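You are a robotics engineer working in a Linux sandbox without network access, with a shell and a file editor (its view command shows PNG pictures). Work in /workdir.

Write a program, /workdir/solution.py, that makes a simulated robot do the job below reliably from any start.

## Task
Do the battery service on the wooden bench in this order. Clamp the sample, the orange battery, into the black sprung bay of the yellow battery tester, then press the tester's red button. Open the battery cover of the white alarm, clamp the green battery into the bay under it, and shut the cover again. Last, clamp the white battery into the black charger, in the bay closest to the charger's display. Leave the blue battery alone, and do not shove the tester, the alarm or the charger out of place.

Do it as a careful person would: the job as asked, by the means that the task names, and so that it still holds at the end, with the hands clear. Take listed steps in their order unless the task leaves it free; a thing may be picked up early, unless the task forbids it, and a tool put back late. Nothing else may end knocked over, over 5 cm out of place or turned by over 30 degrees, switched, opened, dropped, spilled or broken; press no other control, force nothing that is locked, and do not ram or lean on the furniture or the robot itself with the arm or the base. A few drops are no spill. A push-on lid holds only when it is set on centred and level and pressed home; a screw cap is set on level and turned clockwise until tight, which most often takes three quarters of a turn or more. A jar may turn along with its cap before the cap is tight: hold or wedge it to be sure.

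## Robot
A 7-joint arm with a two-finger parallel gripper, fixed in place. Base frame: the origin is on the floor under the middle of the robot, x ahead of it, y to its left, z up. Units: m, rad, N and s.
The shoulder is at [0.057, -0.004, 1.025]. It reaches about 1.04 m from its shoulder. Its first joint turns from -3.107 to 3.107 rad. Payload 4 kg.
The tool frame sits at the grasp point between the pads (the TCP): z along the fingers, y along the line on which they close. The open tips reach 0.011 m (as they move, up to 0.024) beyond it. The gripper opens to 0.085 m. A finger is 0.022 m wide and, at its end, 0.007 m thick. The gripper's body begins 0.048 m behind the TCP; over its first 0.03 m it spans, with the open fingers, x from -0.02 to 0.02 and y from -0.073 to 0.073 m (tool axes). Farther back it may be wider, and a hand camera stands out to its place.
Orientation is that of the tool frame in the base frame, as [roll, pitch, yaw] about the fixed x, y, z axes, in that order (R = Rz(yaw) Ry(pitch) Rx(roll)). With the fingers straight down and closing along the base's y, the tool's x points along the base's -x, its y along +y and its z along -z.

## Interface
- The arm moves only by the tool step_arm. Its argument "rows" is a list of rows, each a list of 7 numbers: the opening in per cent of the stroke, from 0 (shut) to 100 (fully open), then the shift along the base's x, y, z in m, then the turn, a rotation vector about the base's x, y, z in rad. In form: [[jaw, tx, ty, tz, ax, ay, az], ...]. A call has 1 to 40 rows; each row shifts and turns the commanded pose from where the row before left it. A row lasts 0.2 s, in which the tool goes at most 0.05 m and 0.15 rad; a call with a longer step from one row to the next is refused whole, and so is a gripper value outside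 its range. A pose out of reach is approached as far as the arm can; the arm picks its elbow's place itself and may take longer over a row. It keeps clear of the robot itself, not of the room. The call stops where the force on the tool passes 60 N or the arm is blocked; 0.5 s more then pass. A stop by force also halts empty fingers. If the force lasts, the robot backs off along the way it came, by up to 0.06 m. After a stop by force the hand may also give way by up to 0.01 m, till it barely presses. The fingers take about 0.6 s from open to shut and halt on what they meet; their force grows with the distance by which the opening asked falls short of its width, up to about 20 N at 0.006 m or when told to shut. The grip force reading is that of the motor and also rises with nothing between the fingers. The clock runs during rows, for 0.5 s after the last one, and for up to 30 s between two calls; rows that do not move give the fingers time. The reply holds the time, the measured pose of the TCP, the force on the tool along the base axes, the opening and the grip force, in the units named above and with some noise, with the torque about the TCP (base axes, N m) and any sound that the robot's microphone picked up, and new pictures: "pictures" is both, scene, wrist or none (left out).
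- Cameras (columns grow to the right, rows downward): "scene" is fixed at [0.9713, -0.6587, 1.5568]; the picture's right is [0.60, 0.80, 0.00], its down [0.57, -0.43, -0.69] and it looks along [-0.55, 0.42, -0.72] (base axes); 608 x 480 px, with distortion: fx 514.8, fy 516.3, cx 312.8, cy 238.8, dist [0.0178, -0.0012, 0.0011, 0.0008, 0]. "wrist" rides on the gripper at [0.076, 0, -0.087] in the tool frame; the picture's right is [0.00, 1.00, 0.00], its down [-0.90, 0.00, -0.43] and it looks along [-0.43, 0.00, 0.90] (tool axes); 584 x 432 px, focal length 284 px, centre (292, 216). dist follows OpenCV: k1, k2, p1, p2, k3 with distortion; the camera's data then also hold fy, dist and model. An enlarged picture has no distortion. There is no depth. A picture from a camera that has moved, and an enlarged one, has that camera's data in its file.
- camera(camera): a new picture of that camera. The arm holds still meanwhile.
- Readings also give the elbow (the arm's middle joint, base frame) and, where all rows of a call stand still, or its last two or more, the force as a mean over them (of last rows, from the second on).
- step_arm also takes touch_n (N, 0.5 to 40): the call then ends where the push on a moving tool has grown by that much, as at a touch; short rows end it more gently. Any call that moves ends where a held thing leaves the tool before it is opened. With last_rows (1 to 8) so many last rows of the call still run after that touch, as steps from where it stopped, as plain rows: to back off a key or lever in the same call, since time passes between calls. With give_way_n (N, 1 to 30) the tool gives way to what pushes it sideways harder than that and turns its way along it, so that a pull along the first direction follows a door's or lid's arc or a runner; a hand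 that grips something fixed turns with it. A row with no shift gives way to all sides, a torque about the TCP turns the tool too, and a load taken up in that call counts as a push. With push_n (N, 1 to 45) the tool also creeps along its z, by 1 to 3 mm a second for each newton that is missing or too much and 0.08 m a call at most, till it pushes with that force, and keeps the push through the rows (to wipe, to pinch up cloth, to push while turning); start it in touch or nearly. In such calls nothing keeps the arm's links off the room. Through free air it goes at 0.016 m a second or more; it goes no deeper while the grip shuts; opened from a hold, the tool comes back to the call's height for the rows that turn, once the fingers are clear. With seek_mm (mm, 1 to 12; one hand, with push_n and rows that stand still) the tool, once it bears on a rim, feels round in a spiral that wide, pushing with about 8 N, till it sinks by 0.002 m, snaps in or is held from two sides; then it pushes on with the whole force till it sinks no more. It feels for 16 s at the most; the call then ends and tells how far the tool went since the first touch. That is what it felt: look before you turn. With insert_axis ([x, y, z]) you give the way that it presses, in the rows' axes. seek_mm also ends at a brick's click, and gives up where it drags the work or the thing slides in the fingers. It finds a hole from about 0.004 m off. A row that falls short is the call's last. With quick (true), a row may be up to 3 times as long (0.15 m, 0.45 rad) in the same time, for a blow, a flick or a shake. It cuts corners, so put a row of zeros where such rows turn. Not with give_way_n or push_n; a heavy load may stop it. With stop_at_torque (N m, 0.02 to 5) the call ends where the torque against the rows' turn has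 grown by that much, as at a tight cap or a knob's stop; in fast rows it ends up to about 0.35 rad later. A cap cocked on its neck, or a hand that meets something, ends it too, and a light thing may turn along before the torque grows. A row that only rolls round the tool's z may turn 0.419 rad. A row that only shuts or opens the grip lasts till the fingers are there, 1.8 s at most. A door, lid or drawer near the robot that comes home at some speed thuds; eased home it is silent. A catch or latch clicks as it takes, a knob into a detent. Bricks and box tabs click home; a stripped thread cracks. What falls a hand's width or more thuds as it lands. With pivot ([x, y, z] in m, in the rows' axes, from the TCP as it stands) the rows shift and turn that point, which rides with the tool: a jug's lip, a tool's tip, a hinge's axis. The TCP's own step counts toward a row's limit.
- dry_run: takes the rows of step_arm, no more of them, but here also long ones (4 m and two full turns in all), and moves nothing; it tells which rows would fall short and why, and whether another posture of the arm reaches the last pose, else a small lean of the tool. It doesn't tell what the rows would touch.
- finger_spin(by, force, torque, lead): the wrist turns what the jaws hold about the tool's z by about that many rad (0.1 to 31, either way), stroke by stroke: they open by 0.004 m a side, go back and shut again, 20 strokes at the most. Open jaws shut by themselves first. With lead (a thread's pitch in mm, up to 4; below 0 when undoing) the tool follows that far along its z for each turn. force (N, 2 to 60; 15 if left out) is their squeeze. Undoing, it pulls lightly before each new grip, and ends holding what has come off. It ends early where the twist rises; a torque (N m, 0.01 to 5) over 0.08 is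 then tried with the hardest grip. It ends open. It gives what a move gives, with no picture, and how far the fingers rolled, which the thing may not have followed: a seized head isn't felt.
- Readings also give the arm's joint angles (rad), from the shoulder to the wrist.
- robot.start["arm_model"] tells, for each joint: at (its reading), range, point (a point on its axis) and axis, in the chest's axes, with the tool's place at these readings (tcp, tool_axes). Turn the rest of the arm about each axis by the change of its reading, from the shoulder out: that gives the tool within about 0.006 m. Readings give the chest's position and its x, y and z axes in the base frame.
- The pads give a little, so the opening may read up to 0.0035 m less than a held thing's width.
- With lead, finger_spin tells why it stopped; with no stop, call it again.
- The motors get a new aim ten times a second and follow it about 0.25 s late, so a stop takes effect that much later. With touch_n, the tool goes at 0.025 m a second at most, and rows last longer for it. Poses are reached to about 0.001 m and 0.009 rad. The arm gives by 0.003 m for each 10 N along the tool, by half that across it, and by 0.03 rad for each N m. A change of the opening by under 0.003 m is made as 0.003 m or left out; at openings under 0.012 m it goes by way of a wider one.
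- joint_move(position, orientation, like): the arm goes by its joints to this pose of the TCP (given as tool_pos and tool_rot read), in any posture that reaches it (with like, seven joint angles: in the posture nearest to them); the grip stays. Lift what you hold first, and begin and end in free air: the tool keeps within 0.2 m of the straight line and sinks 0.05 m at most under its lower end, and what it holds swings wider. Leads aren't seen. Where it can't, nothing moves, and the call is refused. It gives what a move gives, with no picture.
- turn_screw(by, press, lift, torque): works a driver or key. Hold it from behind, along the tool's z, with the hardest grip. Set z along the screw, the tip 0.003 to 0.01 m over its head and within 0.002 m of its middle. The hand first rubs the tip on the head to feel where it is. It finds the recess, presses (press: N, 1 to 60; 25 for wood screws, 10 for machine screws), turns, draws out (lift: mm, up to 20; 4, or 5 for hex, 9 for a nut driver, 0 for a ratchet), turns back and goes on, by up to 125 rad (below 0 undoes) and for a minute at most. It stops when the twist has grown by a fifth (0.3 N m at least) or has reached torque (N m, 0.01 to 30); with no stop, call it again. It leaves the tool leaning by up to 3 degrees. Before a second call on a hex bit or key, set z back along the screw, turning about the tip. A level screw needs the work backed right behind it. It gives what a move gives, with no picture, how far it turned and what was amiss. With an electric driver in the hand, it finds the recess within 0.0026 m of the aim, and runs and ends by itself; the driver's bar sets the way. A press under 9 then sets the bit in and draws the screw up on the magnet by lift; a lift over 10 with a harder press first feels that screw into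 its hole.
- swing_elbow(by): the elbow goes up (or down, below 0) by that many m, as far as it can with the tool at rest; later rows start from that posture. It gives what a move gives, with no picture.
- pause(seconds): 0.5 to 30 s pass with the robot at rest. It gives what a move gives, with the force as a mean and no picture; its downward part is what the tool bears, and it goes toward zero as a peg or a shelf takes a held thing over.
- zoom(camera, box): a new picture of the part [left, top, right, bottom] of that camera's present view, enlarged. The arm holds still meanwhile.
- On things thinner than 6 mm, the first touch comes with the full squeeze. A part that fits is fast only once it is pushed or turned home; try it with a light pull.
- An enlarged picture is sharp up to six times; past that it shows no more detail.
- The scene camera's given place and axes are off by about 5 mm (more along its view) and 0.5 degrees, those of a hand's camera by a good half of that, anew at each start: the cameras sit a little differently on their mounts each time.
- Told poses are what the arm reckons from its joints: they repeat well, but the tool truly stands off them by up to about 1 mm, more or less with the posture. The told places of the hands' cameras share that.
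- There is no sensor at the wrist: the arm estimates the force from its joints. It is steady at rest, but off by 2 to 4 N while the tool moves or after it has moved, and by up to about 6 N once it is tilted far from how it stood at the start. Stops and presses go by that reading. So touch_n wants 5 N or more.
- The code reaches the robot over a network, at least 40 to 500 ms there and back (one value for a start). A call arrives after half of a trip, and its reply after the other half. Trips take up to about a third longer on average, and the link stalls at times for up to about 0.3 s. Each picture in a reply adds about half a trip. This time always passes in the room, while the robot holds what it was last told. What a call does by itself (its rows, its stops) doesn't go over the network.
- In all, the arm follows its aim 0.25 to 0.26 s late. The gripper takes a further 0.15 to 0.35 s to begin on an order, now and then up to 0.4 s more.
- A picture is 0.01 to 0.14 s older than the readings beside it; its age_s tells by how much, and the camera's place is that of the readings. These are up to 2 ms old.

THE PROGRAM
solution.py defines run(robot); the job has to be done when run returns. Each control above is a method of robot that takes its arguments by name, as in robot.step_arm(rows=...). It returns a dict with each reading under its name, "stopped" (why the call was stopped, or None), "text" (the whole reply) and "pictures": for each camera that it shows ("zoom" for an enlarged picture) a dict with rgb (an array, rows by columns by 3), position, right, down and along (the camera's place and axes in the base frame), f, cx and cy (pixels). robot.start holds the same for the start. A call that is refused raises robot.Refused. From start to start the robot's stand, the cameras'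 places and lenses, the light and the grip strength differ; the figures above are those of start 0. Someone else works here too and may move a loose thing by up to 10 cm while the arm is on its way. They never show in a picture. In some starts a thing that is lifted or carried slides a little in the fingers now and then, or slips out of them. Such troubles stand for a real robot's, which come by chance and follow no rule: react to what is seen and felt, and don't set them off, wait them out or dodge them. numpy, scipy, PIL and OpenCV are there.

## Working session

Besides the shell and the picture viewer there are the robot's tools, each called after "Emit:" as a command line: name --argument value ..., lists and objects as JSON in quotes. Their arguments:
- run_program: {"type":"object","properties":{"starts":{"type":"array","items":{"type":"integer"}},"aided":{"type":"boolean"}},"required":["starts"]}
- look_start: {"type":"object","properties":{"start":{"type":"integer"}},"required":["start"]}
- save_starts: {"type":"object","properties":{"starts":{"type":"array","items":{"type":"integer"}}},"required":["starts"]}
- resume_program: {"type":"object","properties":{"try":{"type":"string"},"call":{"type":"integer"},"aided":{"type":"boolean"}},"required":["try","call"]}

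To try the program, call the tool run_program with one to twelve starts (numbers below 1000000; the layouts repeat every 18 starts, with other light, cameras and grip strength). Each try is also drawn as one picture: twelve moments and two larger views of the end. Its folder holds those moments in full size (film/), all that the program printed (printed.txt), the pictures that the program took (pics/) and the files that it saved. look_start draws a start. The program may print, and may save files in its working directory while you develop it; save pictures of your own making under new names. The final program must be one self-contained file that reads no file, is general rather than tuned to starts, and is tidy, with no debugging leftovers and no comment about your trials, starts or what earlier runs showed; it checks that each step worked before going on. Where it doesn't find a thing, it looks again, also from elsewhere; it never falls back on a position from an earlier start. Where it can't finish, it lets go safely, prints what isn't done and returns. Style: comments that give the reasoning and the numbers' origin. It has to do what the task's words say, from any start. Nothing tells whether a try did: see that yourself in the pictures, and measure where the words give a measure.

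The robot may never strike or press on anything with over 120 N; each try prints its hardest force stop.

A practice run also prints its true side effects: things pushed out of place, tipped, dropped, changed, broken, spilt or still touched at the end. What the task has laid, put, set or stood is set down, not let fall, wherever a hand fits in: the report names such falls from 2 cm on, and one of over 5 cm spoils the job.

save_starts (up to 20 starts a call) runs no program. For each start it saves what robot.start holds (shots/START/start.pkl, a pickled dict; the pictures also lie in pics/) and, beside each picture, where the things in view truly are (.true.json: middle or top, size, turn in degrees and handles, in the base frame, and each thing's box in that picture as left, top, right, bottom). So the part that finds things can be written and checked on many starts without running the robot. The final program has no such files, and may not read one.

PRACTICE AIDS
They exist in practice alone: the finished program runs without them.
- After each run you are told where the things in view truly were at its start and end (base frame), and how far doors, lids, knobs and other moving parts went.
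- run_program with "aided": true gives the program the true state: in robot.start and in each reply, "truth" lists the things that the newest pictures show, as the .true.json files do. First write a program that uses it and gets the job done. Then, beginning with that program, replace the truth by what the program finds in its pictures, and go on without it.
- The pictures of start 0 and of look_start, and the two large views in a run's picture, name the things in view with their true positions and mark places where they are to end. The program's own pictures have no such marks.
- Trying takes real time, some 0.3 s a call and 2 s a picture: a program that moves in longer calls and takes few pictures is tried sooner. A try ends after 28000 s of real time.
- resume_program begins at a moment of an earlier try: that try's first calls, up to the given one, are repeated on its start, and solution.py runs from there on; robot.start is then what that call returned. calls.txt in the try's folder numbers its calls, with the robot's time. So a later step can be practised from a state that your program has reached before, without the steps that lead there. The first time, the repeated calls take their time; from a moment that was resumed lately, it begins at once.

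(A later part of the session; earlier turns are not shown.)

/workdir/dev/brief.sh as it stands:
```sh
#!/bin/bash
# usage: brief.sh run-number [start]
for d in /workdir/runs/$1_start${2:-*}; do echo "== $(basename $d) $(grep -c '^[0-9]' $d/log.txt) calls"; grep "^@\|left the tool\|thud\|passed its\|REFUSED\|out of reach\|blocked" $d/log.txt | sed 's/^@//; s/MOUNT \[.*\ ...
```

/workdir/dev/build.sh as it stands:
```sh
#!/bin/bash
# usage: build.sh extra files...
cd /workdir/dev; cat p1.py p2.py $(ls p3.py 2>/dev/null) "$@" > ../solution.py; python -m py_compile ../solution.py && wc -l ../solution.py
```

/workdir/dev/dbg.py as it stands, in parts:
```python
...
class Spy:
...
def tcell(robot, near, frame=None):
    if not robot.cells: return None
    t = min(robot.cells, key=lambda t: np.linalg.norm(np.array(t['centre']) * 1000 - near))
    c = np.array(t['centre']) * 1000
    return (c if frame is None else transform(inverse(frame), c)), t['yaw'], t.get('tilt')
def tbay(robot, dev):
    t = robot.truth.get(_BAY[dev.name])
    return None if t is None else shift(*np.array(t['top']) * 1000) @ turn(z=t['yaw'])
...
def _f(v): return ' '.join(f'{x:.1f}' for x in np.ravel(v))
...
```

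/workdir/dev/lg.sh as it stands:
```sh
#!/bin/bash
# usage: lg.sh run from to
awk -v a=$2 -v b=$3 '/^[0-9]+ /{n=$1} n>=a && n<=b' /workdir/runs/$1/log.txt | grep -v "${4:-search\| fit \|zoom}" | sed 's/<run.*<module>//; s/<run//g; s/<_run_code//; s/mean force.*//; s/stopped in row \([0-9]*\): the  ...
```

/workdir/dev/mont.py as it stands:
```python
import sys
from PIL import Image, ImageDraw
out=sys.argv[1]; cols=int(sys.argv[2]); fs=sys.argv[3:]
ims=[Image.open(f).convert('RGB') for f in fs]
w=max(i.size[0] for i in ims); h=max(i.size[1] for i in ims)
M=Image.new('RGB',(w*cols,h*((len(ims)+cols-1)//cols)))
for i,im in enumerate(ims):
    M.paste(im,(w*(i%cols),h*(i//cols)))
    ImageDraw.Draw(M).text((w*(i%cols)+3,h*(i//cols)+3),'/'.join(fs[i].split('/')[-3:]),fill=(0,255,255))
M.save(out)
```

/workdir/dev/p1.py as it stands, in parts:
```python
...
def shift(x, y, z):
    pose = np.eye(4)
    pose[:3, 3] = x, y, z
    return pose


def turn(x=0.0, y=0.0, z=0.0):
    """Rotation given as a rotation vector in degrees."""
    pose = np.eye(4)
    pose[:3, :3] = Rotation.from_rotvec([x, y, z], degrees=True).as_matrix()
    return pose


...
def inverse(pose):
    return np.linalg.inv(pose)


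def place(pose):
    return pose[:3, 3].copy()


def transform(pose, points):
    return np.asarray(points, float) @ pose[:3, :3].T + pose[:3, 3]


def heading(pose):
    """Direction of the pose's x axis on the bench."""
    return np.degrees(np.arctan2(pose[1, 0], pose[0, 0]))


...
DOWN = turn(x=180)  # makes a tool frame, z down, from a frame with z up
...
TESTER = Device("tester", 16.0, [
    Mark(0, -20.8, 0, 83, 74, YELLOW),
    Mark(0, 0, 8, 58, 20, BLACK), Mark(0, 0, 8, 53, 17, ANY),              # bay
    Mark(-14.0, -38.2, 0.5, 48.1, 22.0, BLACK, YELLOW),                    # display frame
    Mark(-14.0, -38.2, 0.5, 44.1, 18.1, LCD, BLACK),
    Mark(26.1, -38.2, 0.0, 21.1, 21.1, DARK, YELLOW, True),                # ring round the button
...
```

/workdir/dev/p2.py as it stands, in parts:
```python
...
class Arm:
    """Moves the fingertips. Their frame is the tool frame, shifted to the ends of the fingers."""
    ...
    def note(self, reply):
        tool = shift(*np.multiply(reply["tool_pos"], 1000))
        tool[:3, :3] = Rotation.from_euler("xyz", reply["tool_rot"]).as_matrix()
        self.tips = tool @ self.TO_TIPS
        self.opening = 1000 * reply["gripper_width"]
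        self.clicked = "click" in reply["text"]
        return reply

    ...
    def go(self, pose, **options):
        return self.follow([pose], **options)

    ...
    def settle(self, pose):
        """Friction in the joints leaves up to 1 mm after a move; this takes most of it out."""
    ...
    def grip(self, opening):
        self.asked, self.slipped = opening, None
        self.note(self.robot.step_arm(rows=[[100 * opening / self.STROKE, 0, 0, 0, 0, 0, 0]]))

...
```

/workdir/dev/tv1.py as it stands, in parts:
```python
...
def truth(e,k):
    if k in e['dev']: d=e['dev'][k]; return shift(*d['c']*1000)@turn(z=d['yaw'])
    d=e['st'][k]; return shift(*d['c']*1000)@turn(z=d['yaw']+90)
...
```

Emit:
run_program --starts '[4,10,12,15,17,19]' --aided true

```text
start 4: the program ran to its end; ended at 392 s after 235 calls; force stops 0; side effects: none; picture: runs/015_start4/film.png
truly, at the start (base frame, m): rechargeable battery middle [0.413, -0.237, 0.857], turned 135.0 degrees; battery tester bay top [0.447, -0.037, 0.866], turned 45.0 degrees; battery tester test button middle [0.492, -0.045, 0.868], slid to -0.0 (shut 0.0, open 0.002); alarm battery cover middle [0.352, -0.487, 0.882], turned to -0.0 degrees (shut 0.0, open 105.0); rechargeable battery middle [0.258, -0.293, 0.857], turned -45.0 degrees; alarm battery bay top [0.351, -0.485, 0.862], turned -135.0 degrees; rechargeable battery middle [0.336, -0.159, 0.857], turned 135.0 degrees; charger front bay top [0.643, -0.41, 0.87], turned -135.0 degrees; battery tester middle [0.461, -0.051, 0.863], turned 45.0 degrees; blusher brush middle [0.608, -0.099, 0.863], turned 50.0 degrees; foundation brush middle [0.651, -0.142, 0.86], turned 50.0 degrees; rechargeable battery middle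 [0.244, -0.209, 0.857], turned 135.0 degrees; nail buffer middle [0.778, 0.056, 0.861], turned 37.0 degrees
truly, at the end (base frame, m): rechargeable battery middle [0.451, -0.032, 0.873], turned -47.0 degrees; battery tester bay top [0.45, -0.032, 0.866], turned 42.0 degrees; battery tester test button middle [0.495, -0.042, 0.868], slid to -0.0 (shut 0.0, open 0.002); alarm battery cover middle [0.357, -0.493, 0.882], turned to -0.0 degrees (shut 0.0, open 105.0); alarm battery bay top [0.355, -0.492, 0.862], turned -135.0 degrees; rechargeable battery middle [0.644, -0.412, 0.877], turned 134.0 degrees; charger front bay top [0.643, -0.411, 0.87], turned -135.0 degrees; charger rear bay spring middle [0.686, -0.417, 0.876], slid to -0.0 (shut 0.0, open 0.002); battery charger middle [0.647, -0.414, 0.865], turned -135.0 degrees; brush washer ribbed disc middle [0.771, -0.297, 0.894], turned to -0.0 degrees (shut 0.0, open 360.0); brush washer power button middle [0.722, -0.248, 0.89], slid to -0.0 (shut 0.0, open 0.002); brush washer middle [0.762, -0.288, 0.898], turned -135.0 degrees; toothbrush head middle [0.55, -0.543, 1.05], turned -135.0 degrees; electric toothbrush middle [0.551, -0.545, 0.937], turned -135.0 degrees; battery charger cord middle [0.762, -0.493, 0.86]; battery charger plug middle [0.833, -0.529, 0.921], turned -135.0 degrees
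truly, parts that move: battery tester test button slides from 0 (shut) to 2 (open) mm: -0 at the start, -0 to 1.5 on the way, -0 at the end; alarm battery cover turns from 0 (shut) to 105 (open) degrees: -0 at the start, -0 to 105 on the way, -0 at the end; battery tester bay spring slides from 0 (shut) to 2 (open) mm: -0 at the start, -0 to -0 on the way, -0 at the end; brush washer power button slides from 0 (shut) to 2 (open) mm: -0 at the start, -0 to -0 on the way, -0 at the end; alarm test button slides from 0 (shut) to 2 (open) mm: -0 at the start, -0 to -0 on the way, -0 at the end; charger front bay spring slides from 0 (shut) to 2 (open) mm: -0 at the start, -0 to 1.6 on the way, 1.5 at the end; brush washer ribbed disc turns from 0 (shut) to 360 (open) degrees: -0 at the start, -0 to -0 on the way, -0 at the end; alarm battery bay spring slides from 0 (shut) to 2 (open) mm: -0 at the start, -0 to 1.4 on the way, 1.4 at the end
The battery service is done.

start 10: the program ran to its end; ended at 393 s after 225 calls; force stops 0; side effects: none; picture: runs/015_start10/film.png
truly, at the start (base frame, m): rechargeable battery middle [0.449, -0.273, 0.857], turned 135.0 degrees; battery tester bay top [0.482, -0.072, 0.866], turned 45.0 degrees; battery tester test button middle [0.527, -0.081, 0.868], slid to -0.0 (shut 0.0, open 0.002); alarm battery cover middle [0.388, -0.522, 0.882], turned to -0.0 degrees (shut 0.0, open 105.0); rechargeable battery middle [0.294, -0.329, 0.857], turned -45.0 degrees; alarm battery bay top [0.386, -0.521, 0.862], turned -135.0 degrees; rechargeable battery middle [0.371, -0.195, 0.857], turned 135.0 degrees; charger front bay top [0.679, -0.446, 0.87], turned -135.0 degrees; battery tester middle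 [0.497, -0.087, 0.863], turned 45.0 degrees; rechargeable battery middle [0.279, -0.244, 0.857], turned 135.0 degrees; blusher brush middle [0.643, -0.134, 0.863], turned 50.0 degrees; foundation brush middle [0.686, -0.177, 0.86], turned 50.0 degrees; brush washer power button middle [0.757, -0.284, 0.89], slid to -0.0 (shut 0.0, open 0.002); alarm test button middle [0.334, -0.5, 0.884], slid to -0.0 (shut 0.0, open 0.002); carbon monoxide alarm middle [0.366, -0.5, 0.866], turned -135.0 degrees
truly, at the end (base frame, m): rechargeable battery middle [0.486, -0.071, 0.873], turned -46.0 degrees; battery tester bay top [0.484, -0.07, 0.866], turned 44.0 degrees; battery tester test button middle [0.53, -0.08, 0.868], slid to -0.0 (shut 0.0, open 0.002); alarm battery cover middle [0.389, -0.527, 0.882], turned to -0.0 degrees (shut 0.0, open 105.0); alarm battery bay top [0.387, -0.525, 0.862], turned -136.0 degrees; rechargeable battery middle [0.68, -0.449, 0.877], turned 135.0 degrees; charger front bay top [0.679, -0.448, 0.87], turned -135.0 degrees; charger rear bay spring middle [0.722, -0.454, 0.876], slid to -0.0 (shut 0.0, open 0.002); battery charger middle [0.683, -0.452, 0.865], turned -135.0 degrees; brush washer ribbed disc middle [0.806, -0.333, 0.894], turned to -0.0 degrees (shut 0.0, open 360.0); toothbrush head middle [0.585, -0.578, 1.05], turned -135.0 degrees; brush washer power button middle [0.757, -0.284, 0.89], slid to -0.0 (shut 0.0, open 0.002); brush washer middle [0.797, -0.324, 0.898], turned -135.0 degrees; electric toothbrush power button middle [0.576, -0.569, 0.957], slid to -0.0 (shut 0.0, open 0.002); electric toothbrush middle [0.587, -0.58, 0.937], turned -135.0 degrees; battery charger cord middle [0.798, -0.53, 0.86]
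truly, parts that move: battery tester test button slides from 0 (shut) to 2 (open) mm: -0 at the start, -0 to 0.9 on the way, -0 at the end; alarm battery cover turns from 0 (shut) to 105 (open) degrees: -0 at the start, -0 to 105 on the way, -0 at the end; brush washer power button slides from 0 (shut) to 2 (open) mm: -0 at the start, -0 to -0 on the way, -0 at the end; alarm test button slides from 0 (shut) to 2 (open) mm: -0 at the start, -0 to -0 on the way, -0 at the end; battery tester bay spring slides from 0 (shut) to 2 (open) mm: -0 at the start, -0 to -0 on the way, -0 at the end; charger front bay spring slides from 0 (shut) to 2 (open) mm: -0 at the start, -0 to -0 on the way, -0 at the end; steriliser box start button slides from 0 (shut) to 2 (open) mm: -0 at the start, -0 to -0 on the way, -0 at the end; electric toothbrush power button slides from 0 (shut) to 2 (open) mm: -0 at the start, -0 to -0 on the way, -0 at the end
The battery service is done.

start 12: the program ran to its end; ended at 157 s after 75 calls; force stops 0; side effects: none; picture: runs/015_start12/film.png
truly, at the start (base frame, m): rechargeable battery middle [0.449, -0.273, 0.857], turned 135.0 degrees; battery tester bay top [0.482, -0.072, 0.866], turned 45.0 degrees; battery tester test button middle [0.527, -0.081, 0.868], slid to -0.0 (shut 0.0, open 0.002); alarm battery cover middle [0.388, -0.522, 0.882], turned to -0.0 degrees (shut 0.0, open 105.0); rechargeable battery middle [0.294, -0.329, 0.857], turned -45.0 degrees; alarm battery bay top [0.386, -0.521, 0.862], turned -135.0 degrees; rechargeable battery middle [0.371, -0.195, 0.857], turned 135.0 degrees; charger front bay top [0.679, -0.446, 0.87], turned -135.0 degrees; battery tester middle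 [0.497, -0.087, 0.863], turned 45.0 degrees; rechargeable battery middle [0.279, -0.244, 0.857], turned 135.0 degrees; blusher brush middle [0.643, -0.134, 0.863], turned 50.0 degrees
truly, at the end (base frame, m): rechargeable battery middle [0.487, -0.07, 0.876], turned -45.0 degrees; battery tester bay top [0.486, -0.07, 0.866], turned 44.0 degrees; battery tester test button middle [0.531, -0.079, 0.868], slid to -0.0 (shut 0.0, open 0.002); alarm battery cover middle [0.388, -0.522, 0.882], turned to -0.0 degrees (shut 0.0, open 105.0); rechargeable battery middle [0.294, -0.329, 0.857], turned -45.0 degrees; alarm battery bay top [0.386, -0.521, 0.862], turned -135.0 degrees; rechargeable battery middle [0.371, -0.195, 0.857], turned 135.0 degrees; charger front bay top [0.679, -0.446, 0.87], turned -135.0 degrees; battery tester middle [0.5, -0.084, 0.863], turned 44.0 degrees; blusher brush middle [0.643, -0.134, 0.863], turned 50.0 degrees; foundation brush middle [0.686, -0.177, 0.86], turned 50.0 degrees; rechargeable battery middle [0.279, -0.244, 0.857], turned 135.0 degrees; brush washer power button middle [0.757, -0.284, 0.89], slid to -0.0 (shut 0.0, open 0.002); nail buffer middle [0.813, 0.021, 0.861], turned 37.0 degrees; comb middle [0.856, -0.05, 0.852], turned 48.0 degrees; brush washer middle [0.797, -0.324, 0.898], turned -135.0 degrees
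truly, parts that move: battery tester test button slides from 0 (shut) to 2 (open) mm: -0 at the start, -0 to -0 on the way, -0 at the end; alarm battery cover turns from 0 (shut) to 105 (open) degrees: -0 at the start, -0 to -0 on the way, -0 at the end; battery tester bay spring slides from 0 (shut) to 2 (open) mm: -0 at the start, -0 to -0 on the way, -0 at the end; brush washer power button slides from 0 (shut) to 2 (open) mm: -0 at the start, -0 to -0 on the way, -0 at the end; alarm test button slides from 0 (shut) to 2 (open) mm: -0 at the start, -0 to -0 on the way, -0 at the end; charger front bay spring slides from 0 (shut) to 2 (open) mm: -0 at the start, -0 to -0 on the way, -0 at the end; steriliser box start button slides from 0 (shut) to 2 (open) mm: -0 at the start, -0 to -0 on the way, -0 at the end
Stopped, because 42 is not a number from 0.5 to 40. Not done: clamp the orange battery into the tester; press the tester's red button; open the alarm's battery cover; clamp the green battery into the alarm; shut the alarm's battery cover; clamp the white battery into the charger.

start 15: the program ran to its end; ended at 442 s after 232 calls; force stops 0; side effects: none; picture: runs/015_start15/film.png
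truly, at the start (base frame, m): rechargeable battery middle [0.449, -0.273, 0.857], turned 135.0 degrees; battery tester bay top [0.482, -0.072, 0.866], turned 45.0 degrees; battery tester test button middle [0.527, -0.081, 0.868], slid to -0.0 (shut 0.0, open 0.002); alarm battery cover middle [0.388, -0.522, 0.882], turned to -0.0 degrees (shut 0.0, open 105.0); rechargeable battery middle [0.294, -0.329, 0.857], turned -45.0 degrees; alarm battery bay top [0.386, -0.521, 0.862], turned -135.0 degrees; rechargeable battery middle [0.371, -0.195, 0.857], turned 135.0 degrees; charger front bay top [0.679, -0.446, 0.87], turned -135.0 degrees; rechargeable battery middle [0.279, -0.244, 0.857], turned 135.0 degrees; alarm test button middle [0.334, -0.5, 0.884], slid to -0.0 (shut 0.0, open 0.002); carbon monoxide alarm middle [0.366, -0.5, 0.866], turned -135.0 degrees; battery tester middle [0.497, -0.087, 0.863], turned 45.0 degrees; toothbrush head middle [0.585, -0.578, 1.05], turned -135.0 degrees; electric toothbrush middle [0.587, -0.58, 0.937], turned -135.0 degrees; dental retainer middle [0.479, -0.649, 0.855], turned -135.0 degrees; toothbrush charger middle [0.587, -0.58, 0.866], turned -135.0 degrees
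truly, at the end (base frame, m): rechargeable battery middle [0.486, -0.07, 0.873], turned -45.0 degrees; battery tester bay top [0.485, -0.069, 0.866], turned 43.0 degrees; battery tester test button middle [0.53, -0.079, 0.868], slid to -0.0 (shut 0.0, open 0.002); alarm battery cover middle [0.391, -0.529, 0.882], turned to -0.0 degrees (shut 0.0, open 105.0); alarm battery bay top [0.39, -0.527, 0.862], turned -137.0 degrees; rechargeable battery middle [0.682, -0.451, 0.877], turned 132.0 degrees; charger front bay top [0.681, -0.45, 0.87], turned -137.0 degrees; charger front bay spring middle [0.701, -0.431, 0.876], slid to 0.0015 (shut 0.0, open 0.002); charger rear bay spring middle [0.724, -0.458, 0.876], slid to -0.0 (shut 0.0, open 0.002); battery charger middle [0.685, -0.453, 0.865], turned -137.0 degrees; brush washer ribbed disc middle [0.806, -0.333, 0.894], turned to -0.0 degrees (shut 0.0, open 360.0); brush washer power button middle [0.757, -0.284, 0.89], slid to -0.0 (shut 0.0, open 0.002); brush washer middle [0.797, -0.324, 0.898], turned -135.0 degrees; toothbrush head middle [0.585, -0.578, 1.05], turned -135.0 degrees; electric toothbrush middle [0.587, -0.58, 0.937], turned -135.0 degrees; battery charger cord middle [0.798, -0.531, 0.86]
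truly, parts that move: battery tester test button slides from 0 (shut) to 2 (open) mm: -0 at the start, -0 to 1 on the way, -0 at the end; alarm battery cover turns from 0 (shut) to 105 (open) degrees: -0 at the start, -0 to 105 on the way, -0 at the end; alarm test button slides from 0 (shut) to 2 (open) mm: -0 at the start, -0 to -0 on the way, -0 at the end; battery tester bay spring slides from 0 (shut) to 2 (open) mm: -0 at the start, -0 to -0 on the way, -0 at the end; brush washer power button slides from 0 (shut) to 2 (open) mm: -0 at the start, -0 to -0 on the way, -0 at the end; electric toothbrush power button slides from 0 (shut) to 2 (open) mm: -0 at the start, -0 to -0 on the way, -0 at the end; charger front bay spring slides from 0 (shut) to 2 (open) mm: -0 at the start, -0 to 1.5 on the way, 1.5 at the end; steriliser box start button slides from 0 (shut) to 2 (open) mm: -0 at the start, -0 to -0 on the way, -0 at the end
The battery service is done.

start 17: the program ran to its end; ended at 163 s after 75 calls; force stops 0; side effects: none; picture: runs/015_start17/film.png
truly, at the start (base frame, m): rechargeable battery middle [0.449, -0.272, 0.857], turned 135.0 degrees; battery tester bay top [0.482, -0.072, 0.866], turned 45.0 degrees; battery tester test button middle [0.528, -0.081, 0.868], slid to -0.0 (shut 0.0, open 0.002); alarm battery cover middle [0.388, -0.522, 0.882], turned to -0.0 degrees (shut 0.0, open 105.0); rechargeable battery middle [0.294, -0.329, 0.857], turned -45.0 degrees; alarm battery bay top [0.386, -0.52, 0.862], turned -135.0 degrees; rechargeable battery middle [0.371, -0.195, 0.857], turned 135.0 degrees; charger front bay top [0.679, -0.445, 0.87], turned -135.0 degrees; battery tester middle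 [0.497, -0.087, 0.863], turned 45.0 degrees; rechargeable battery middle [0.279, -0.244, 0.857], turned 135.0 degrees; blusher brush middle [0.643, -0.134, 0.863], turned 50.0 degrees; foundation brush middle [0.686, -0.177, 0.86], turned 50.0 degrees; brush washer power button middle [0.757, -0.284, 0.89], slid to -0.0 (shut 0.0, open 0.002); carbon monoxide alarm middle [0.366, -0.5, 0.866], turned -135.0 degrees; alarm test button middle [0.334, -0.5, 0.884], slid to -0.0 (shut 0.0, open 0.002); nail buffer middle [0.813, 0.021, 0.861], turned 37.0 degrees
truly, at the end (base frame, m): rechargeable battery middle [0.485, -0.069, 0.875], turned -45.0 degrees; battery tester bay top [0.485, -0.069, 0.866], turned 44.0 degrees; battery tester test button middle [0.53, -0.079, 0.868], slid to -0.0 (shut 0.0, open 0.002); alarm battery cover middle [0.388, -0.522, 0.882], turned to -0.0 degrees (shut 0.0, open 105.0); rechargeable battery middle [0.294, -0.329, 0.857], turned -45.0 degrees; alarm battery bay top [0.386, -0.52, 0.862], turned -135.0 degrees; rechargeable battery middle [0.371, -0.195, 0.857], turned 135.0 degrees; charger front bay top [0.679, -0.445, 0.87], turned -135.0 degrees; battery tester middle [0.499, -0.084, 0.863], turned 44.0 degrees; blusher brush middle [0.643, -0.134, 0.863], turned 50.0 degrees; foundation brush middle [0.686, -0.177, 0.86], turned 50.0 degrees; rechargeable battery middle [0.279, -0.244, 0.857], turned 135.0 degrees; brush washer power button middle [0.757, -0.284, 0.89], slid to -0.0 (shut 0.0, open 0.002); nail buffer middle [0.813, 0.021, 0.861], turned 37.0 degrees; comb middle [0.856, -0.049, 0.852], turned 48.0 degrees; steriliser box start button middle [0.88, -0.159, 0.892], slid to -0.0 (shut 0.0, open 0.002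)
truly, parts that move: battery tester test button slides from 0 (shut) to 2 (open) mm: -0 at the start, -0 to -0 on the way, -0 at the end; alarm battery cover turns from 0 (shut) to 105 (open) degrees: -0 at the start, -0 to -0 on the way, -0 at the end; brush washer power button slides from 0 (shut) to 2 (open) mm: -0 at the start, -0 to -0 on the way, -0 at the end; alarm test button slides from 0 (shut) to 2 (open) mm: -0 at the start, -0 to -0 on the way, -0 at the end; battery tester bay spring slides from 0 (shut) to 2 (open) mm: -0 at the start, -0 to -0 on the way, -0 at the end; charger front bay spring slides from 0 (shut) to 2 (open) mm: -0 at the start, -0 to -0 on the way, -0 at the end; steriliser box start button slides from 0 (shut) to 2 (open) mm: -0 at the start, -0 to -0 on the way, -0 at the end
Stopped, because 42 is not a number from 0.5 to 40. Not done: clamp the orange battery into the tester; press the tester's red button; open the alarm's battery cover; clamp the green battery into the alarm; shut the alarm's battery cover; clamp the white battery into the charger.

start 19: the program ran to its end; ended at 397 s after 236 calls; force stops 0; side effects: none; picture: runs/015_start19/film.png
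truly, at the start (base frame, m): rechargeable battery middle [0.413, -0.237, 0.857], turned 135.0 degrees; battery tester bay top [0.447, -0.037, 0.866], turned 45.0 degrees; battery tester test button middle [0.492, -0.045, 0.868], slid to -0.0 (shut 0.0, open 0.002); alarm battery cover middle [0.352, -0.487, 0.882], turned to -0.0 degrees (shut 0.0, open 105.0); rechargeable battery middle [0.258, -0.293, 0.857], turned -45.0 degrees; alarm battery bay top [0.351, -0.485, 0.862], turned -135.0 degrees; rechargeable battery middle [0.336, -0.159, 0.857], turned 135.0 degrees; charger front bay top [0.643, -0.41, 0.87], turned -135.0 degrees; alarm test button middle [0.299, -0.465, 0.884], slid to -0.0 (shut 0.0, open 0.002); carbon monoxide alarm middle [0.33, -0.465, 0.866], turned -135.0 degrees; rechargeable battery middle [0.244, -0.209, 0.857], turned 135.0 degrees; dental retainer middle [0.444, -0.614, 0.855], turned -135.0 degrees; toothbrush head middle [0.55, -0.543, 1.05], turned -135.0 degrees; electric toothbrush power button middle [0.54, -0.534, 0.957], slid to -0.0 (shut 0.0, open 0.002)
truly, at the end (base frame, m): rechargeable battery middle [0.451, -0.034, 0.873], turned -46.0 degrees; battery tester bay top [0.45, -0.034, 0.866], turned 44.0 degrees; battery tester test button middle [0.495, -0.043, 0.868], slid to -0.0 (shut 0.0, open 0.002); alarm battery cover middle [0.357, -0.495, 0.882], turned to -0.0 degrees (shut 0.0, open 105.0); rechargeable battery middle [0.644, -0.412, 0.877], turned 135.0 degrees; charger front bay top [0.643, -0.411, 0.87], turned -134.0 degrees; charger rear bay spring middle [0.686, -0.418, 0.876], slid to -0.0 (shut 0.0, open 0.002); battery charger middle [0.647, -0.415, 0.865], turned -134.0 degrees;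 brush washer ribbed disc middle [0.771, -0.297, 0.894], turned to -0.0 degrees (shut 0.0, open 360.0); toothbrush head middle [0.55, -0.543, 1.05], turned -135.0 degrees; brush washer power button middle [0.722, -0.248, 0.89], slid to -0.0 (shut 0.0, open 0.002); brush washer middle [0.762, -0.288, 0.898], turned -135.0 degrees; electric toothbrush power button middle [0.54, -0.534, 0.957], slid to -0.0 (shut 0.0, open 0.002); electric toothbrush middle [0.551, -0.545, 0.937], turned -135.0 degrees; battery charger cord middle [0.763, -0.493, 0.86]; battery charger plug middle [0.833, -0.529, 0.921], turned -135.0 degrees
truly, parts that move: battery tester test button slides from 0 (shut) to 2 (open) mm: -0 at the start, -0 to 1.4 on the way, -0 at the end; alarm battery cover turns from 0 (shut) to 105 (open) degrees: -0 at the start, -0 to 105 on the way, -0 at the end; alarm test button slides from 0 (shut) to 2 (open) mm: -0 at the start, -0 to -0 on the way, -0 at the end; electric toothbrush power button slides from 0 (shut) to 2 (open) mm: -0 at the start, -0 to -0 on the way, -0 at the end; battery tester bay spring slides from 0 (shut) to 2 (open) mm: -0 at the start, -0 to -0 on the way, -0 at the end; brush washer power button slides from 0 (shut) to 2 (open) mm: -0 at the start, -0 to -0 on the way, -0 at the end; charger front bay spring slides from 0 (shut) to 2 (open) mm: -0 at the start, -0 to 1.6 on the way, 1.5 at the end; brush washer ribbed disc turns from 0 (shut) to 360 (open) degrees: -0 at the start, -0 to -0 on the way, -0 at the end
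The battery service is done.
```

```bash
cd /workdir/dev && ./brief.sh 015
```

```text
== 015_start10 225 calls
bench 849.3
touch -1.4;PICK ora True;hand 0.2 q0.92 T(-0.3 1.6 0.1 t98);lay True;bay -0.6 -1.4 1.2 q0.95 T(-0.7 -2.1 12.0 t103);7N 9.5;18N -0.1;7N -0.3;seated True;bay 0.0 -1.5 0.5 q0.94 T(0.7 -2.1 7.0 t90);12N -1.1c;BUTTON;cover -1 T-0.0;cover 44 T46.9;cover 100 T104.2
touch -1.4;PICK gre True;hand -1.0 q0.94 T(-1.3 -1.0 -0.4 t98);lay True;bay 0.1 0.3 0.6 q0.95 T(0.7 0.7 13.0 t102);7N 0.8;7N 0.4;seated True;bay 0.1 1.2 0.3 q0.96 T(-0.0 1.4 7.0 t91);cover 100 T105.0;cover 12 T13.3;18N 0.1c;latch True;cover -1 T-0.0
touch -1.2;PICK whi True;hand 4.7 q0.84 T(4.7 0.0 -0.0 t101);lay True;bay -0.1 1.2 -0.6 q0.97 T(-0.0 1.4 13.0 t102);7N 8.9;18N -0.2;7N -0.3;seated True;bay 0.0 1.4 -0.3 q0.97 T(-0.0 1.4 7.0 t90);
The battery service is done.
== 015_start12 75 calls
bench 849.4
touch -1.3;PICK ora True;hand 1.4 q0.69 T(0.1 -0.9 -0.9 t98);lay True;bay -0.6 -0.4 1.1 q0.91 T(-0.7 0.7 12.0 t103);7N 9.2;18N 5.3;30N 5.6;73 step_arm REFUSED 42 is not a number from 0.5 to 40;
Stopped, because 42 is not a number from 0.5 to 40. Not done: clamp the orange battery into the tester; press the tester's red button; open the alarm's battery cover; clamp the green battery into the alarm; shut the alarm's battery cover; clamp the white battery into the charger.
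== 015_start15 232 calls
bench 849.4
touch -1.4;PICK ora True;hand -0.4 q0.80 T(-0.7 -0.1 0.5 t98);lay True;bay 0.0 -0.8 0.7 q0.99 T(0.0 0.0 12.0 t102);7N 8.7;18N 5.5;30N -0.4;76 rise<_r t180 [478.6 -75.6 889.8] stopped in row 3: the held thing left the tool;7N -0.0;seated True;bay 0.1 -1.1 1.5 q0.94 T(0.0 -1.4 7.0 t90);12N -1.0c;BUTTON;cover -1 T-0.0;cover 42 T45.0;cover 103 T105.0
touch -1.6;PICK gre True;hand -1.3 q0.92 T(-0.8 -0.6 -0.1 t98);lay True;bay 0.1 0.4 0.4 q0.94 T(0.7 0.7 12.0 t102);7N 7.9;18N -0.1;7N -0.4;seated True;bay 0.0 1.0 0.3 q0.97 T(0.7 0.7 7.0 t90);cover 103 T105.0;cover 11 T12.6;18N 0.1c;latch True;cover -1 T-0.0
touch -1.5;PICK whi True;hand 3.4 q0.89 T(3.9 -0.8 0.3 t101);lay True;bay -0.1 0.6 -0.8 q0.94 T(-0.0 1.4 12.0 t102);7N 8.1 w11;18N -0.7;7N -0.8;seated True;bay 0.0 -1.2 0.1 q0.74 T(-0.0 1.4 7.0 t90);
The battery service is done.
== 015_start17 75 calls
bench 849.2
touch -1.3;PICK ora True;hand 0.8 q0.63 T(-0.2 -1.7 -0.3 t98);lay True;bay 0.0 0.3 0.9 q0.96 T(-0.0 0.0 12.0 t102);7N 5.4;18N 5.2;72 rise<_r t159 [478.1 -74. 883.2] stopped in row 3: the held thing left the tool;30N 4.0;73 step_arm REFUSED 42 is not a number from 0.5 to 40;
Stopped, because 42 is not a number from 0.5 to 40. Not done: clamp the orange battery into the tester; press the tester's red button; open the alarm's battery cover; clamp the green battery into the alarm; shut the alarm's battery cover; clamp the white battery into the charger.
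== 015_start19 236 calls
bench 848.8
touch -0.9;PICK ora True;hand 0.9 q0.80 T(-0.1 1.2 0.1 t97);lay True;bay 0.0 -1.7 0.5 q0.96 T(0.7 -2.1 12.0 t102);7N 9.8;18N 0.4;7N 0.5;seated True;bay 0.0 -1.5 0.3 q0.95 T(0.7 -0.7 7.0 t90);12N -0.9c;BUTTON;cover -1 T-0.0;cover 46 T49.4;cover 103 T105.0
touch -0.7;PICK gre True;hand -1.2 q0.76 T(-1.0 -1.5 0.6 t98);lay True;bay 0.1 0.3 0.3 q0.94 T(-0.0 1.4 13.0 t103);7N 10.2;18N 0.3;146 rise<_r t265 [ 360.5 -484.5 883.1] stopped in row 3: the held thing left the tool;7N 0.1;seated True;bay 0.1 0.8 0.2 q0.97 T(0.7 0.7 7.0 t90);cover 103 T105.0;cover 10 T12.4;18N 4.3;30N 0.7c;latch True;cover -1 T-0.0
touch -1.0;PICK whi True;hand -0.4 q0.66 T(0.1 -0.5 -0.2 t99);lay True;bay 0.3 0.4 -0.6 q0.92 T(0.0 -0.0 12.0 t103);7N 10.2;18N 0.8;208 rise<_r t357 [ 649.9 -403.7 886.6] stopped in row 2: the held thing left the tool;7N -1.6 w10;seated False;bay -0.5 0.4 -0.4 q0.77 T(0.7 0.7 7.0 t90);7N 0.0;7N 0.5;230 rise<_r t390 [ 638.2 -416.9 893.3] stopped in row 3: the held thing left the tool;seated True;bay 0.2 0.9 -1.0 q0.98 T(0.0 1.4 7.0 t90);
The battery service is done.
== 015_start4 235 calls
bench 848.9
touch -1.4;PICK ora True;hand 0.9 q0.65 T(-0.7 -1.0 1.0 t98);lay True;bay -0.6 -0.9 1.8 q0.97 T(0.0 -1.4 12.0 t103);7N 9.4;18N 4.7;30N 0.0;69 rise<_r t155 [444.2 -37.3 888.8] stopped in row 3: the held thing left the tool;7N 0.4;seated True;bay -0.1 -1.3 1.1 q0.95 T(0.7 -0.7 7.0 t90);12N -1.2c;BUTTON;cover -1 T-0.0;cover 43 T45.5;cover 99 T104.1
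touch -1.2;PICK gre True;hand -3.2 q0.63 T(-0.7 -0.7 1.1 t96);lay True;bay 0.1 -0.5 0.4 q0.97 T(0.0 0.0 12.0 t102);7N 4.7;18N 0.0;146 rise<_r t266 [ 360.4 -481.2 879.4] stopped in row 2: the held thing left the tool;7N -0.3;seated True;bay 0.1 0.4 -0.7 q0.97 T(0.7 0.7 7.0 t90);cover 100 T105.0;cover 11 T13.4;18N 0.5c;latch True;cover -1 T-0.0
touch -1.0;PICK whi True;hand 1.0 q0.63 T(2.1 -0.8 0.7 t99);lay True;bay 0.2 0.1 -0.3 q0.95 T(0.0 -0.0 12.0 t103);7N 9.3;18N 0.0;7N -0.3 w10;seated False;bay 0.2 0.7 -0.6 q0.77 T(0.7 0.7 7.0 t90);7N 0.0;7N -0.2;seated True;bay 0.1 1.1 -0.8 q0.95 T(0.0 1.4 7.0 t90);
The battery service is done.
```

```bash
cd /workdir/dev && ./lg.sh 015_start12 58 73; ./lg.sh 015_start17 64 73; ./lg.sh 015_start19 204 214
```

```text
58 settle<lay t132 [473.2 -79.6 887.6] F [ 0.8 -0.8 -1.2] w14.3 
59 lay<g t134 [473.5 -80.3 879.9] F [-0.2 -1.1 -1.2] w14.3 
60 lay<g<fit_cell t136 [476. -77.3 878.3] F [ 0.7 -1.6 -1.4] w14.3 
61 grip<lay<g<fit_cell t137 [476. -77.5 878.1] F [ 0.6 -1.6 -1.1] w17.2 
62 lay<g t139 [478.4 -75.3 908. ] F [ 0.3 0.5 -1.1] w17.2 
@lay True
63 travel<find<in_bay t140 [ 468.8 -113.2 910.8] F [0.1 0.5 0.8] w17.2 
 ERR tester [ 0.1 1.3 -0.6] -0.5
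@bay -0.6 -0.4 1.1 q0.91 T(-0.7 0.7 12.0 t103)
66 grip<press_in<g<fit_cell t142 [ 468.6 -113.5 910.4] F [-0.7 -0.4 0.3] w2.9 
67 press_in<g t143 [478.3 -74.9 903.6] F [-0.1 -0.2 0.7] w2.9 
68 settle<press_in t144 [478.5 -73.5 892.5] F [-0.1 -1.2 0. ] w2.9 
69 settle<press_in t144 [478.5 -73.6 892.6] F [-0.1 -1.1 0. ] w2.9 
70 rise<_r t146 [479. -73.6 888.6] F [ 0. -1.4 1.5] w2.9 TOUCH8
@7N 9.2
71 rise<_r t150 [478.6 -73.9 884.7] F [-0.9 -1.1 3.2] w0.0 TOUCH14
@18N 5.3
72 rise<_r t154 [479. -73.6 885. ] F [-1.9 -0.6 4.6] w0.0 TOUCH16
@30N 5.6
73 step_arm REFUSED 42 is not a number from 0.5 to 40
@bay 0.0 0.3 0.9 q0.96 T(-0.0 0.0 12.0 t102)
65 grip<press_in<g<fit_cell t148 [ 468.4 -113. 909.7] F [-0.5 0.9 0.6] w2.0 
66 press_in<g t149 [477.8 -74.8 902.7] F [ 0.4 -0.5 1.1] w2.0 
67 settle<press_in t150 [477.8 -73.4 892.5] F [ 0.3 -0.7 1. ] w2.0 
68 settle<press_in t151 [478.8 -74.7 891.9] F [-0.4 -0.2 0.7] w2.0 
69 settle<press_in t152 [478. -74.3 892.1] F [ 0.3 -0.4 0.1] w2.0 
70 rise<_r t155 [478.3 -74.3 884.6] F [-0.9 0. 1. ] w0.0 TOUCH13
@7N 5.4
71 rise<_r t158 [478.4 -74.4 884.4] F [-1.2 -0.2 3.6] w0.0 TOUCH11
@18N 5.2
72 rise<_r t159 [478.1 -74. 883.2] F [-0.8 0.2 1.2] w2.0 stopped in row 3: the held thing left the tool; the commanded pose is now the measured one
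@30N 4.0
73 step_arm REFUSED 42 is not a number from 0.5 to 40
204 settle<press_in t347 [ 650.4 -404.6 895.4] F [-0.3 -0.5 -0.7] w4.4 
205 settle<press_in t348 [ 650.3 -403.9 896.4] F [ 0.4 0.4 -0.3] w4.4 
206 rise<_r t350 [ 649.9 -403.9 893. ] F [ 0.4 -1.1 1.2] w0.0 TOUCH10
@7N 10.2
207 rise<_r t357 [ 650.9 -403.8 883.5] F [-2.8 1.3 0.9] w0.0 TOUCH27
@18N 0.8
208 rise<_r t357 [ 649.9 -403.7 886.6] F [ 0.2 -0.1 0. ] w4.0 stopped in row 2: the held thing left the tool; the commanded pose is now the measured one
209 settle<press_in t359 [ 637.3 -416.8 895.3] F [ 0.8 -1.3 -0.5] w4.0 
210 settle<press_in t360 [ 638.6 -417.7 896.6] F [ 0.3 -0.7 -0.2] w4.0 
211 settle<press_in t360 [ 637. -417.4 895.5] F [ 0.7 -0.7 -0.6] w4.0 
212 rise<_r t365 [ 637.2 -417.2 881.2] F [ 0.5 -1.4 1.5] w10.0 TOUCH18
@7N -1.6 w10
213 grip<press_in<g<fit_cell t366 [ 637.3 -417.3 882.2] F [ 0. -0.8 1.1] w17.6 
214 rise<_r t367 [ 637.6 -417.3 896.6] F [-0.1 -1. -1. ] w17.6 
```

```bash
cd /workdir/runs && ls 015_start12 015_start12/film 015_start12/pics | tail -50 | tr '\n' ' '
```

```text
021_zoom.json 021_zoom.png 022_zoom.json 022_zoom.png 023_zoom.json 023_zoom.png 024_zoom.json 024_zoom.png 026_zoom.json 026_zoom.png 028_zoom.json 028_zoom.png 030_wrist.json 030_wrist.png 031_zoom.json 031_zoom.png 032_zoom.json 032_zoom.png 034_zoom.json 034_zoom.png 035_zoom.json 035_zoom.png 036_zoom.json 036_zoom.png 038_zoom.json 038_zoom.png 041_wrist.json 041_wrist.png 042_zoom.json 042_zoom.png 043_zoom.json 043_zoom.png 044_zoom.json 044_zoom.png 047_wrist.json 047_wrist.png 048_zoom.json 048_zoom.png 051_zoom.json 051_zoom.png 054_zoom.json 054_zoom.png 068_zoom.json 068_zoom.png 069_zoom.json 069_zoom.png 080_zoom.json 080_zoom.png 081_zoom.json 081_zoom.png 
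```

```bash
cd /workdir/runs && ls 015_start12/film 015_start12; python ../dev/mont.py /tmp/a.png 2 015_start12/pics/081_zoom.png 015_start17/pics/$(ls 015_start17/pics | grep png | tail -1) 015_start10/pics/$(ls 015_start10/pics | grep zoom.png | sed -n 26p) 015_start10/pics/$(ls 015_start10/pics | grep zoom.png | sed -n 28p); tail -12 015_start12/calls.txt | cut -c1-200
```

```text
015_start12:
calls.txt
film
film.png
log.txt
pics
printed.txt
solution.py

015_start12/film:
00_0s.png
01_30s.png
02_38s.png
03_54s.png
04_73s.png
05_85s.png
06_91s.png
07_107s.png
08_120s.png
09_136s.png
10_144s.png
11_157s.png
63 140.0 s step_arm
64 140.1 s zoom
65 140.4 s zoom
66 141.6 s step_arm
67 142.6 s step_arm
68 143.6 s step_arm
69 144.3 s step_arm
70 146.5 s step_arm
71 149.8 s step_arm
72 153.6 s step_arm
73 155.3 s step_arm
74 156.8 s step_arm
```

View /tmp/a.png

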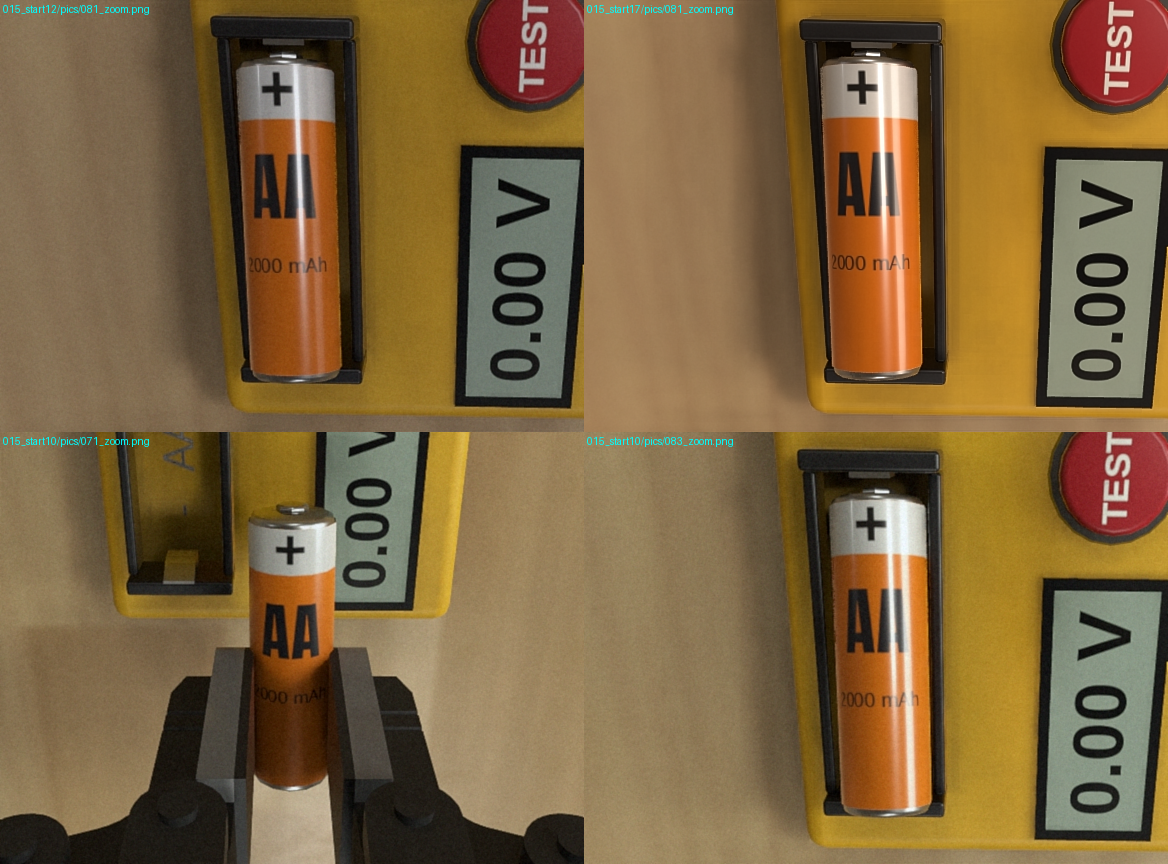

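```bash
cd /workdir/dev && cat > ex1.py <<'EOF'

def run(robot):
    robot = Spy(robot)
    if 'arm_model' not in robot.start: robot.start = dict(robot.start, arm_model={'point': [[0,0,0],[0.057,-0.004,0]]})
    if 'chest position' not in robot.start: robot.start = dict(robot.start, **{'chest position': [0,0,1.025]})
    r = robot.step_arm(rows=[[17.5/.85,0,0,0,0,0,0]], pictures='wrist'); robot.start = dict(robot.start, **r)
    arm = Arm(robot); bay = tbay(robot, TESTER)
    arm.grip(GAP)
    tips = bay @ shift(X, 0, 14) @ DOWN @ turn(y=PITCH)
    arm.go(shift(0,0,24) @ tips); arm.settle(shift(0,0,13) @ tips)
    for k in range(24):
        d = transform(turn(z=heading(bay)), (SL * 1.0, 0, -1.0)) / 1000
        r = arm.note(robot.step_arm(rows=[[GAP/.85, *d, 0,0,0]] + [[GAP/.85,0,0,0,0,0,0]]*2, pictures='wrist' if k > 5 and k % 2 else 'none'))
        p = place(inverse(bay) @ arm.tips) - (X, 0, 14); F = transform(turn(z=-heading(bay)), r['force'])
        sp = robot.truth.get('battery tester bay spring', {}).get('now')
        print(k, _f(p), 'F', _f(F), r['stopped'] and r['stopped'][:30], sp, tcell(robot, place(bay), tbay(robot, TESTER)) if k > 5 and k % 2 else '')
        if F[2] > 48 or p[2] < 0.3: break
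EOF
(echo "GAP, X, PITCH, SL = 0, -9, 0, 0"; cat ex1.py) > /tmp/e.py; ./build.sh dbg.py /tmp/e.py
```

```text
1147 ../solution.py
```

Emit:
resume_program --try "015_start12" --call 63 --aided true

```text
start 12: the program ran to its end; ended at 164 s after 22 calls; force stops 0; side effects: cell orange is still touched; picture: runs/016_start12/film.png
truly, at the start (base frame, m): rechargeable battery middle [0.449, -0.273, 0.857], turned 135.0 degrees; battery tester bay top [0.482, -0.072, 0.866], turned 45.0 degrees; battery tester test button middle [0.527, -0.081, 0.868], slid to -0.0 (shut 0.0, open 0.002); alarm battery cover middle [0.388, -0.522, 0.882], turned to -0.0 degrees (shut 0.0, open 105.0); rechargeable battery middle [0.294, -0.329, 0.857], turned -45.0 degrees; alarm battery bay top [0.386, -0.521, 0.862], turned -135.0 degrees; rechargeable battery middle [0.371, -0.195, 0.857], turned 135.0 degrees; charger front bay top [0.679, -0.446, 0.87], turned -135.0 degrees; battery tester middle [0.497, -0.087, 0.863], turned 45.0 degrees; rechargeable battery middle [0.279, -0.244, 0.857], turned 135.0 degrees; blusher brush middle [0.643, -0.134, 0.863], turned 50.0 degrees
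truly, at the end (base frame, m): rechargeable battery middle [0.486, -0.069, 0.873], turned -45.0 degrees; battery tester bay top [0.485, -0.069, 0.866], turned 44.0 degrees; battery tester test button middle [0.53, -0.078, 0.868], slid to -0.0 (shut 0.0, open 0.002); alarm battery cover middle [0.388, -0.522, 0.882], turned to -0.0 degrees (shut 0.0, open 105.0); rechargeable battery middle [0.294, -0.329, 0.857], turned -45.0 degrees; alarm battery bay top [0.386, -0.521, 0.862], turned -135.0 degrees; rechargeable battery middle [0.371, -0.195, 0.857], turned 135.0 degrees; charger front bay top [0.679, -0.446, 0.87], turned -135.0 degrees; battery tester middle [0.499, -0.084, 0.863], turned 44.0 degrees; blusher brush middle [0.643, -0.134, 0.863], turned 50.0 degrees; foundation brush middle [0.686, -0.177, 0.86], turned 50.0 degrees; rechargeable battery middle [0.279, -0.244, 0.857], turned 135.0 degrees; brush washer power button middle [0.757, -0.284, 0.89], slid to -0.0 (shut 0.0, open 0.002); nail buffer middle [0.813, 0.021, 0.861], turned 37.0 degrees; comb middle [0.856, -0.05, 0.852], turned 48.0 degrees; brush washer middle [0.797, -0.324, 0.898], turned -135.0 degrees
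truly, parts that move: battery tester test button slides from 0 (shut) to 2 (open) mm: -0 at the start, -0 to -0 on the way, -0 at the end; alarm battery cover turns from 0 (shut) to 105 (open) degrees: -0 at the start, -0 to -0 on the way, -0 at the end; brush washer power button slides from 0 (shut) to 2 (open) mm: -0 at the start, -0 to -0 on the way, -0 at the end; alarm test button slides from 0 (shut) to 2 (open) mm: -0 at the start, -0 to -0 on the way, -0 at the end; steriliser box start button slides from 0 (shut) to 2 (open) mm: -0 at the start, -0 to -0 on the way, -0 at the end; brush washer ribbed disc turns from 0 (shut) to 360 (open) degrees: -0 at the start, -0 to -0 on the way, -0 at the end
0 0.4 0.6 12.2 F -0.1 0.4 1.9 None None 
1 0.4 0.7 11.0 F -0.1 1.2 1.0 None None 
2 0.5 0.6 10.0 F 0.2 -0.3 0.8 None None 
3 0.4 0.6 9.0 F -0.1 -0.2 0.1 None None 
4 0.4 0.4 8.8 F 0.4 -0.3 1.6 None None 
5 0.4 0.6 8.7 F 0.6 -0.4 2.5 None None 
6 0.4 0.4 8.6 F 0.1 -0.3 4.6 None None 
7 0.5 0.5 8.5 F -0.1 -0.1 6.7 None None (array([ 0.7, -0.7, 12. ]), -45.0, 102)
8 0.5 0.4 8.1 F -0.6 0.1 8.5 None None 
9 0.5 0.1 7.7 F -2.4 -0.5 9.4 None None (array([ 0.7, -0.7, 12. ]), -45.0, 101)
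10 0.4 -0.2 6.7 F -2.2 -0.1 9.0 None None 
11 0.2 -0.3 6.0 F -2.4 0.2 10.0 None None (array([ 0.,  0., 11.]), -45.0, 99)
12 0.1 -0.5 4.3 F -2.1 -1.0 9.6 None None 
13 0.1 -0.5 3.9 F -3.6 -1.0 10.2 None None (array([ 0.,  0., 10.]), -45.0, 97)
14 -0.1 -1.0 1.0 F -3.2 0.2 8.0 None None 
15 -0.1 -0.9 -0.1 F -2.3 0.3 8.8 None None (array([ 0.7, -0.7,  7. ]), -45.0, 92)
```

```bash
cd /workdir/dev && (echo "GAP, X, PITCH, SL = 3, -9, 0, 0"; cat ex1.py) | sed 's/range(24)/range(30)/; s/        print(k/        if k > 6: print(k/' > /tmp/e.py; ./build.sh dbg.py /tmp/e.py
```

```text
1147 ../solution.py
```

Emit:
resume_program --try "015_start12" --call 63 --aided true

```text
start 12: the program ran to its end; ended at 164 s after 22 calls; force stops 0; side effects: cell orange is still touched; picture: runs/017_start12/film.png
truly, at the start (base frame, m): rechargeable battery middle [0.449, -0.273, 0.857], turned 135.0 degrees; battery tester bay top [0.482, -0.072, 0.866], turned 45.0 degrees; battery tester test button middle [0.527, -0.081, 0.868], slid to -0.0 (shut 0.0, open 0.002); alarm battery cover middle [0.388, -0.522, 0.882], turned to -0.0 degrees (shut 0.0, open 105.0); rechargeable battery middle [0.294, -0.329, 0.857], turned -45.0 degrees; alarm battery bay top [0.386, -0.521, 0.862], turned -135.0 degrees; rechargeable battery middle [0.371, -0.195, 0.857], turned 135.0 degrees; charger front bay top [0.679, -0.446, 0.87], turned -135.0 degrees; battery tester middle [0.497, -0.087, 0.863], turned 45.0 degrees; rechargeable battery middle [0.279, -0.244, 0.857], turned 135.0 degrees; blusher brush middle [0.643, -0.134, 0.863], turned 50.0 degrees
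truly, at the end (base frame, m): rechargeable battery middle [0.485, -0.069, 0.874], turned -45.0 degrees; battery tester bay top [0.484, -0.069, 0.866], turned 44.0 degrees; battery tester test button middle [0.529, -0.079, 0.868], slid to -0.0 (shut 0.0, open 0.002); alarm battery cover middle [0.388, -0.522, 0.882], turned to -0.0 degrees (shut 0.0, open 105.0); rechargeable battery middle [0.294, -0.329, 0.857], turned -45.0 degrees; alarm battery bay top [0.386, -0.521, 0.862], turned -135.0 degrees; rechargeable battery middle [0.371, -0.195, 0.857], turned 135.0 degrees; charger front bay top [0.679, -0.446, 0.87], turned -135.0 degrees; battery tester middle [0.498, -0.084, 0.863], turned 44.0 degrees; blusher brush middle [0.643, -0.134, 0.863], turned 50.0 degrees; foundation brush middle [0.686, -0.177, 0.86], turned 50.0 degrees; rechargeable battery middle [0.279, -0.244, 0.857], turned 135.0 degrees; brush washer power button middle [0.757, -0.284, 0.89], slid to -0.0 (shut 0.0, open 0.002); nail buffer middle [0.813, 0.021, 0.861], turned 37.0 degrees; comb middle [0.856, -0.05, 0.852], turned 48.0 degrees; brush washer middle [0.797, -0.324, 0.898], turned -135.0 degrees
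truly, parts that move: battery tester test button slides from 0 (shut) to 2 (open) mm: -0 at the start, -0 to -0 on the way, -0 at the end; alarm battery cover turns from 0 (shut) to 105 (open) degrees: -0 at the start, -0 to -0 on the way, -0 at the end; brush washer power button slides from 0 (shut) to 2 (open) mm: -0 at the start, -0 to -0 on the way, -0 at the end
7 0.9 0.3 8.4 F 0.6 0.1 5.6 None None (array([-0.,  0., 12.]), -45.0, 102)
8 0.9 0.4 8.1 F -0.8 -0.6 7.8 None None 
9 0.6 0.3 7.4 F -1.3 -0.4 8.8 None None (array([-0.,  0., 12.]), -45.0, 101)
10 0.5 0.0 6.8 F -0.1 0.9 8.5 None None 
11 0.5 0.1 5.8 F -0.3 -0.8 9.0 None None (array([-0.,  0., 11.]), -45.0, 100)
12 0.4 0.1 5.4 F -1.4 0.7 10.4 None None 
13 0.4 0.1 4.2 F -0.1 -0.5 9.4 None None (array([-0.,  0., 10.]), -45.0, 97)
14 -0.1 -0.3 1.4 F -2.4 1.3 8.9 None None 
15 -0.1 -0.4 0.1 F -2.8 -0.2 8.4 None None (array([ 0.7, -0.7,  8. ]), -45.0, 92)
```

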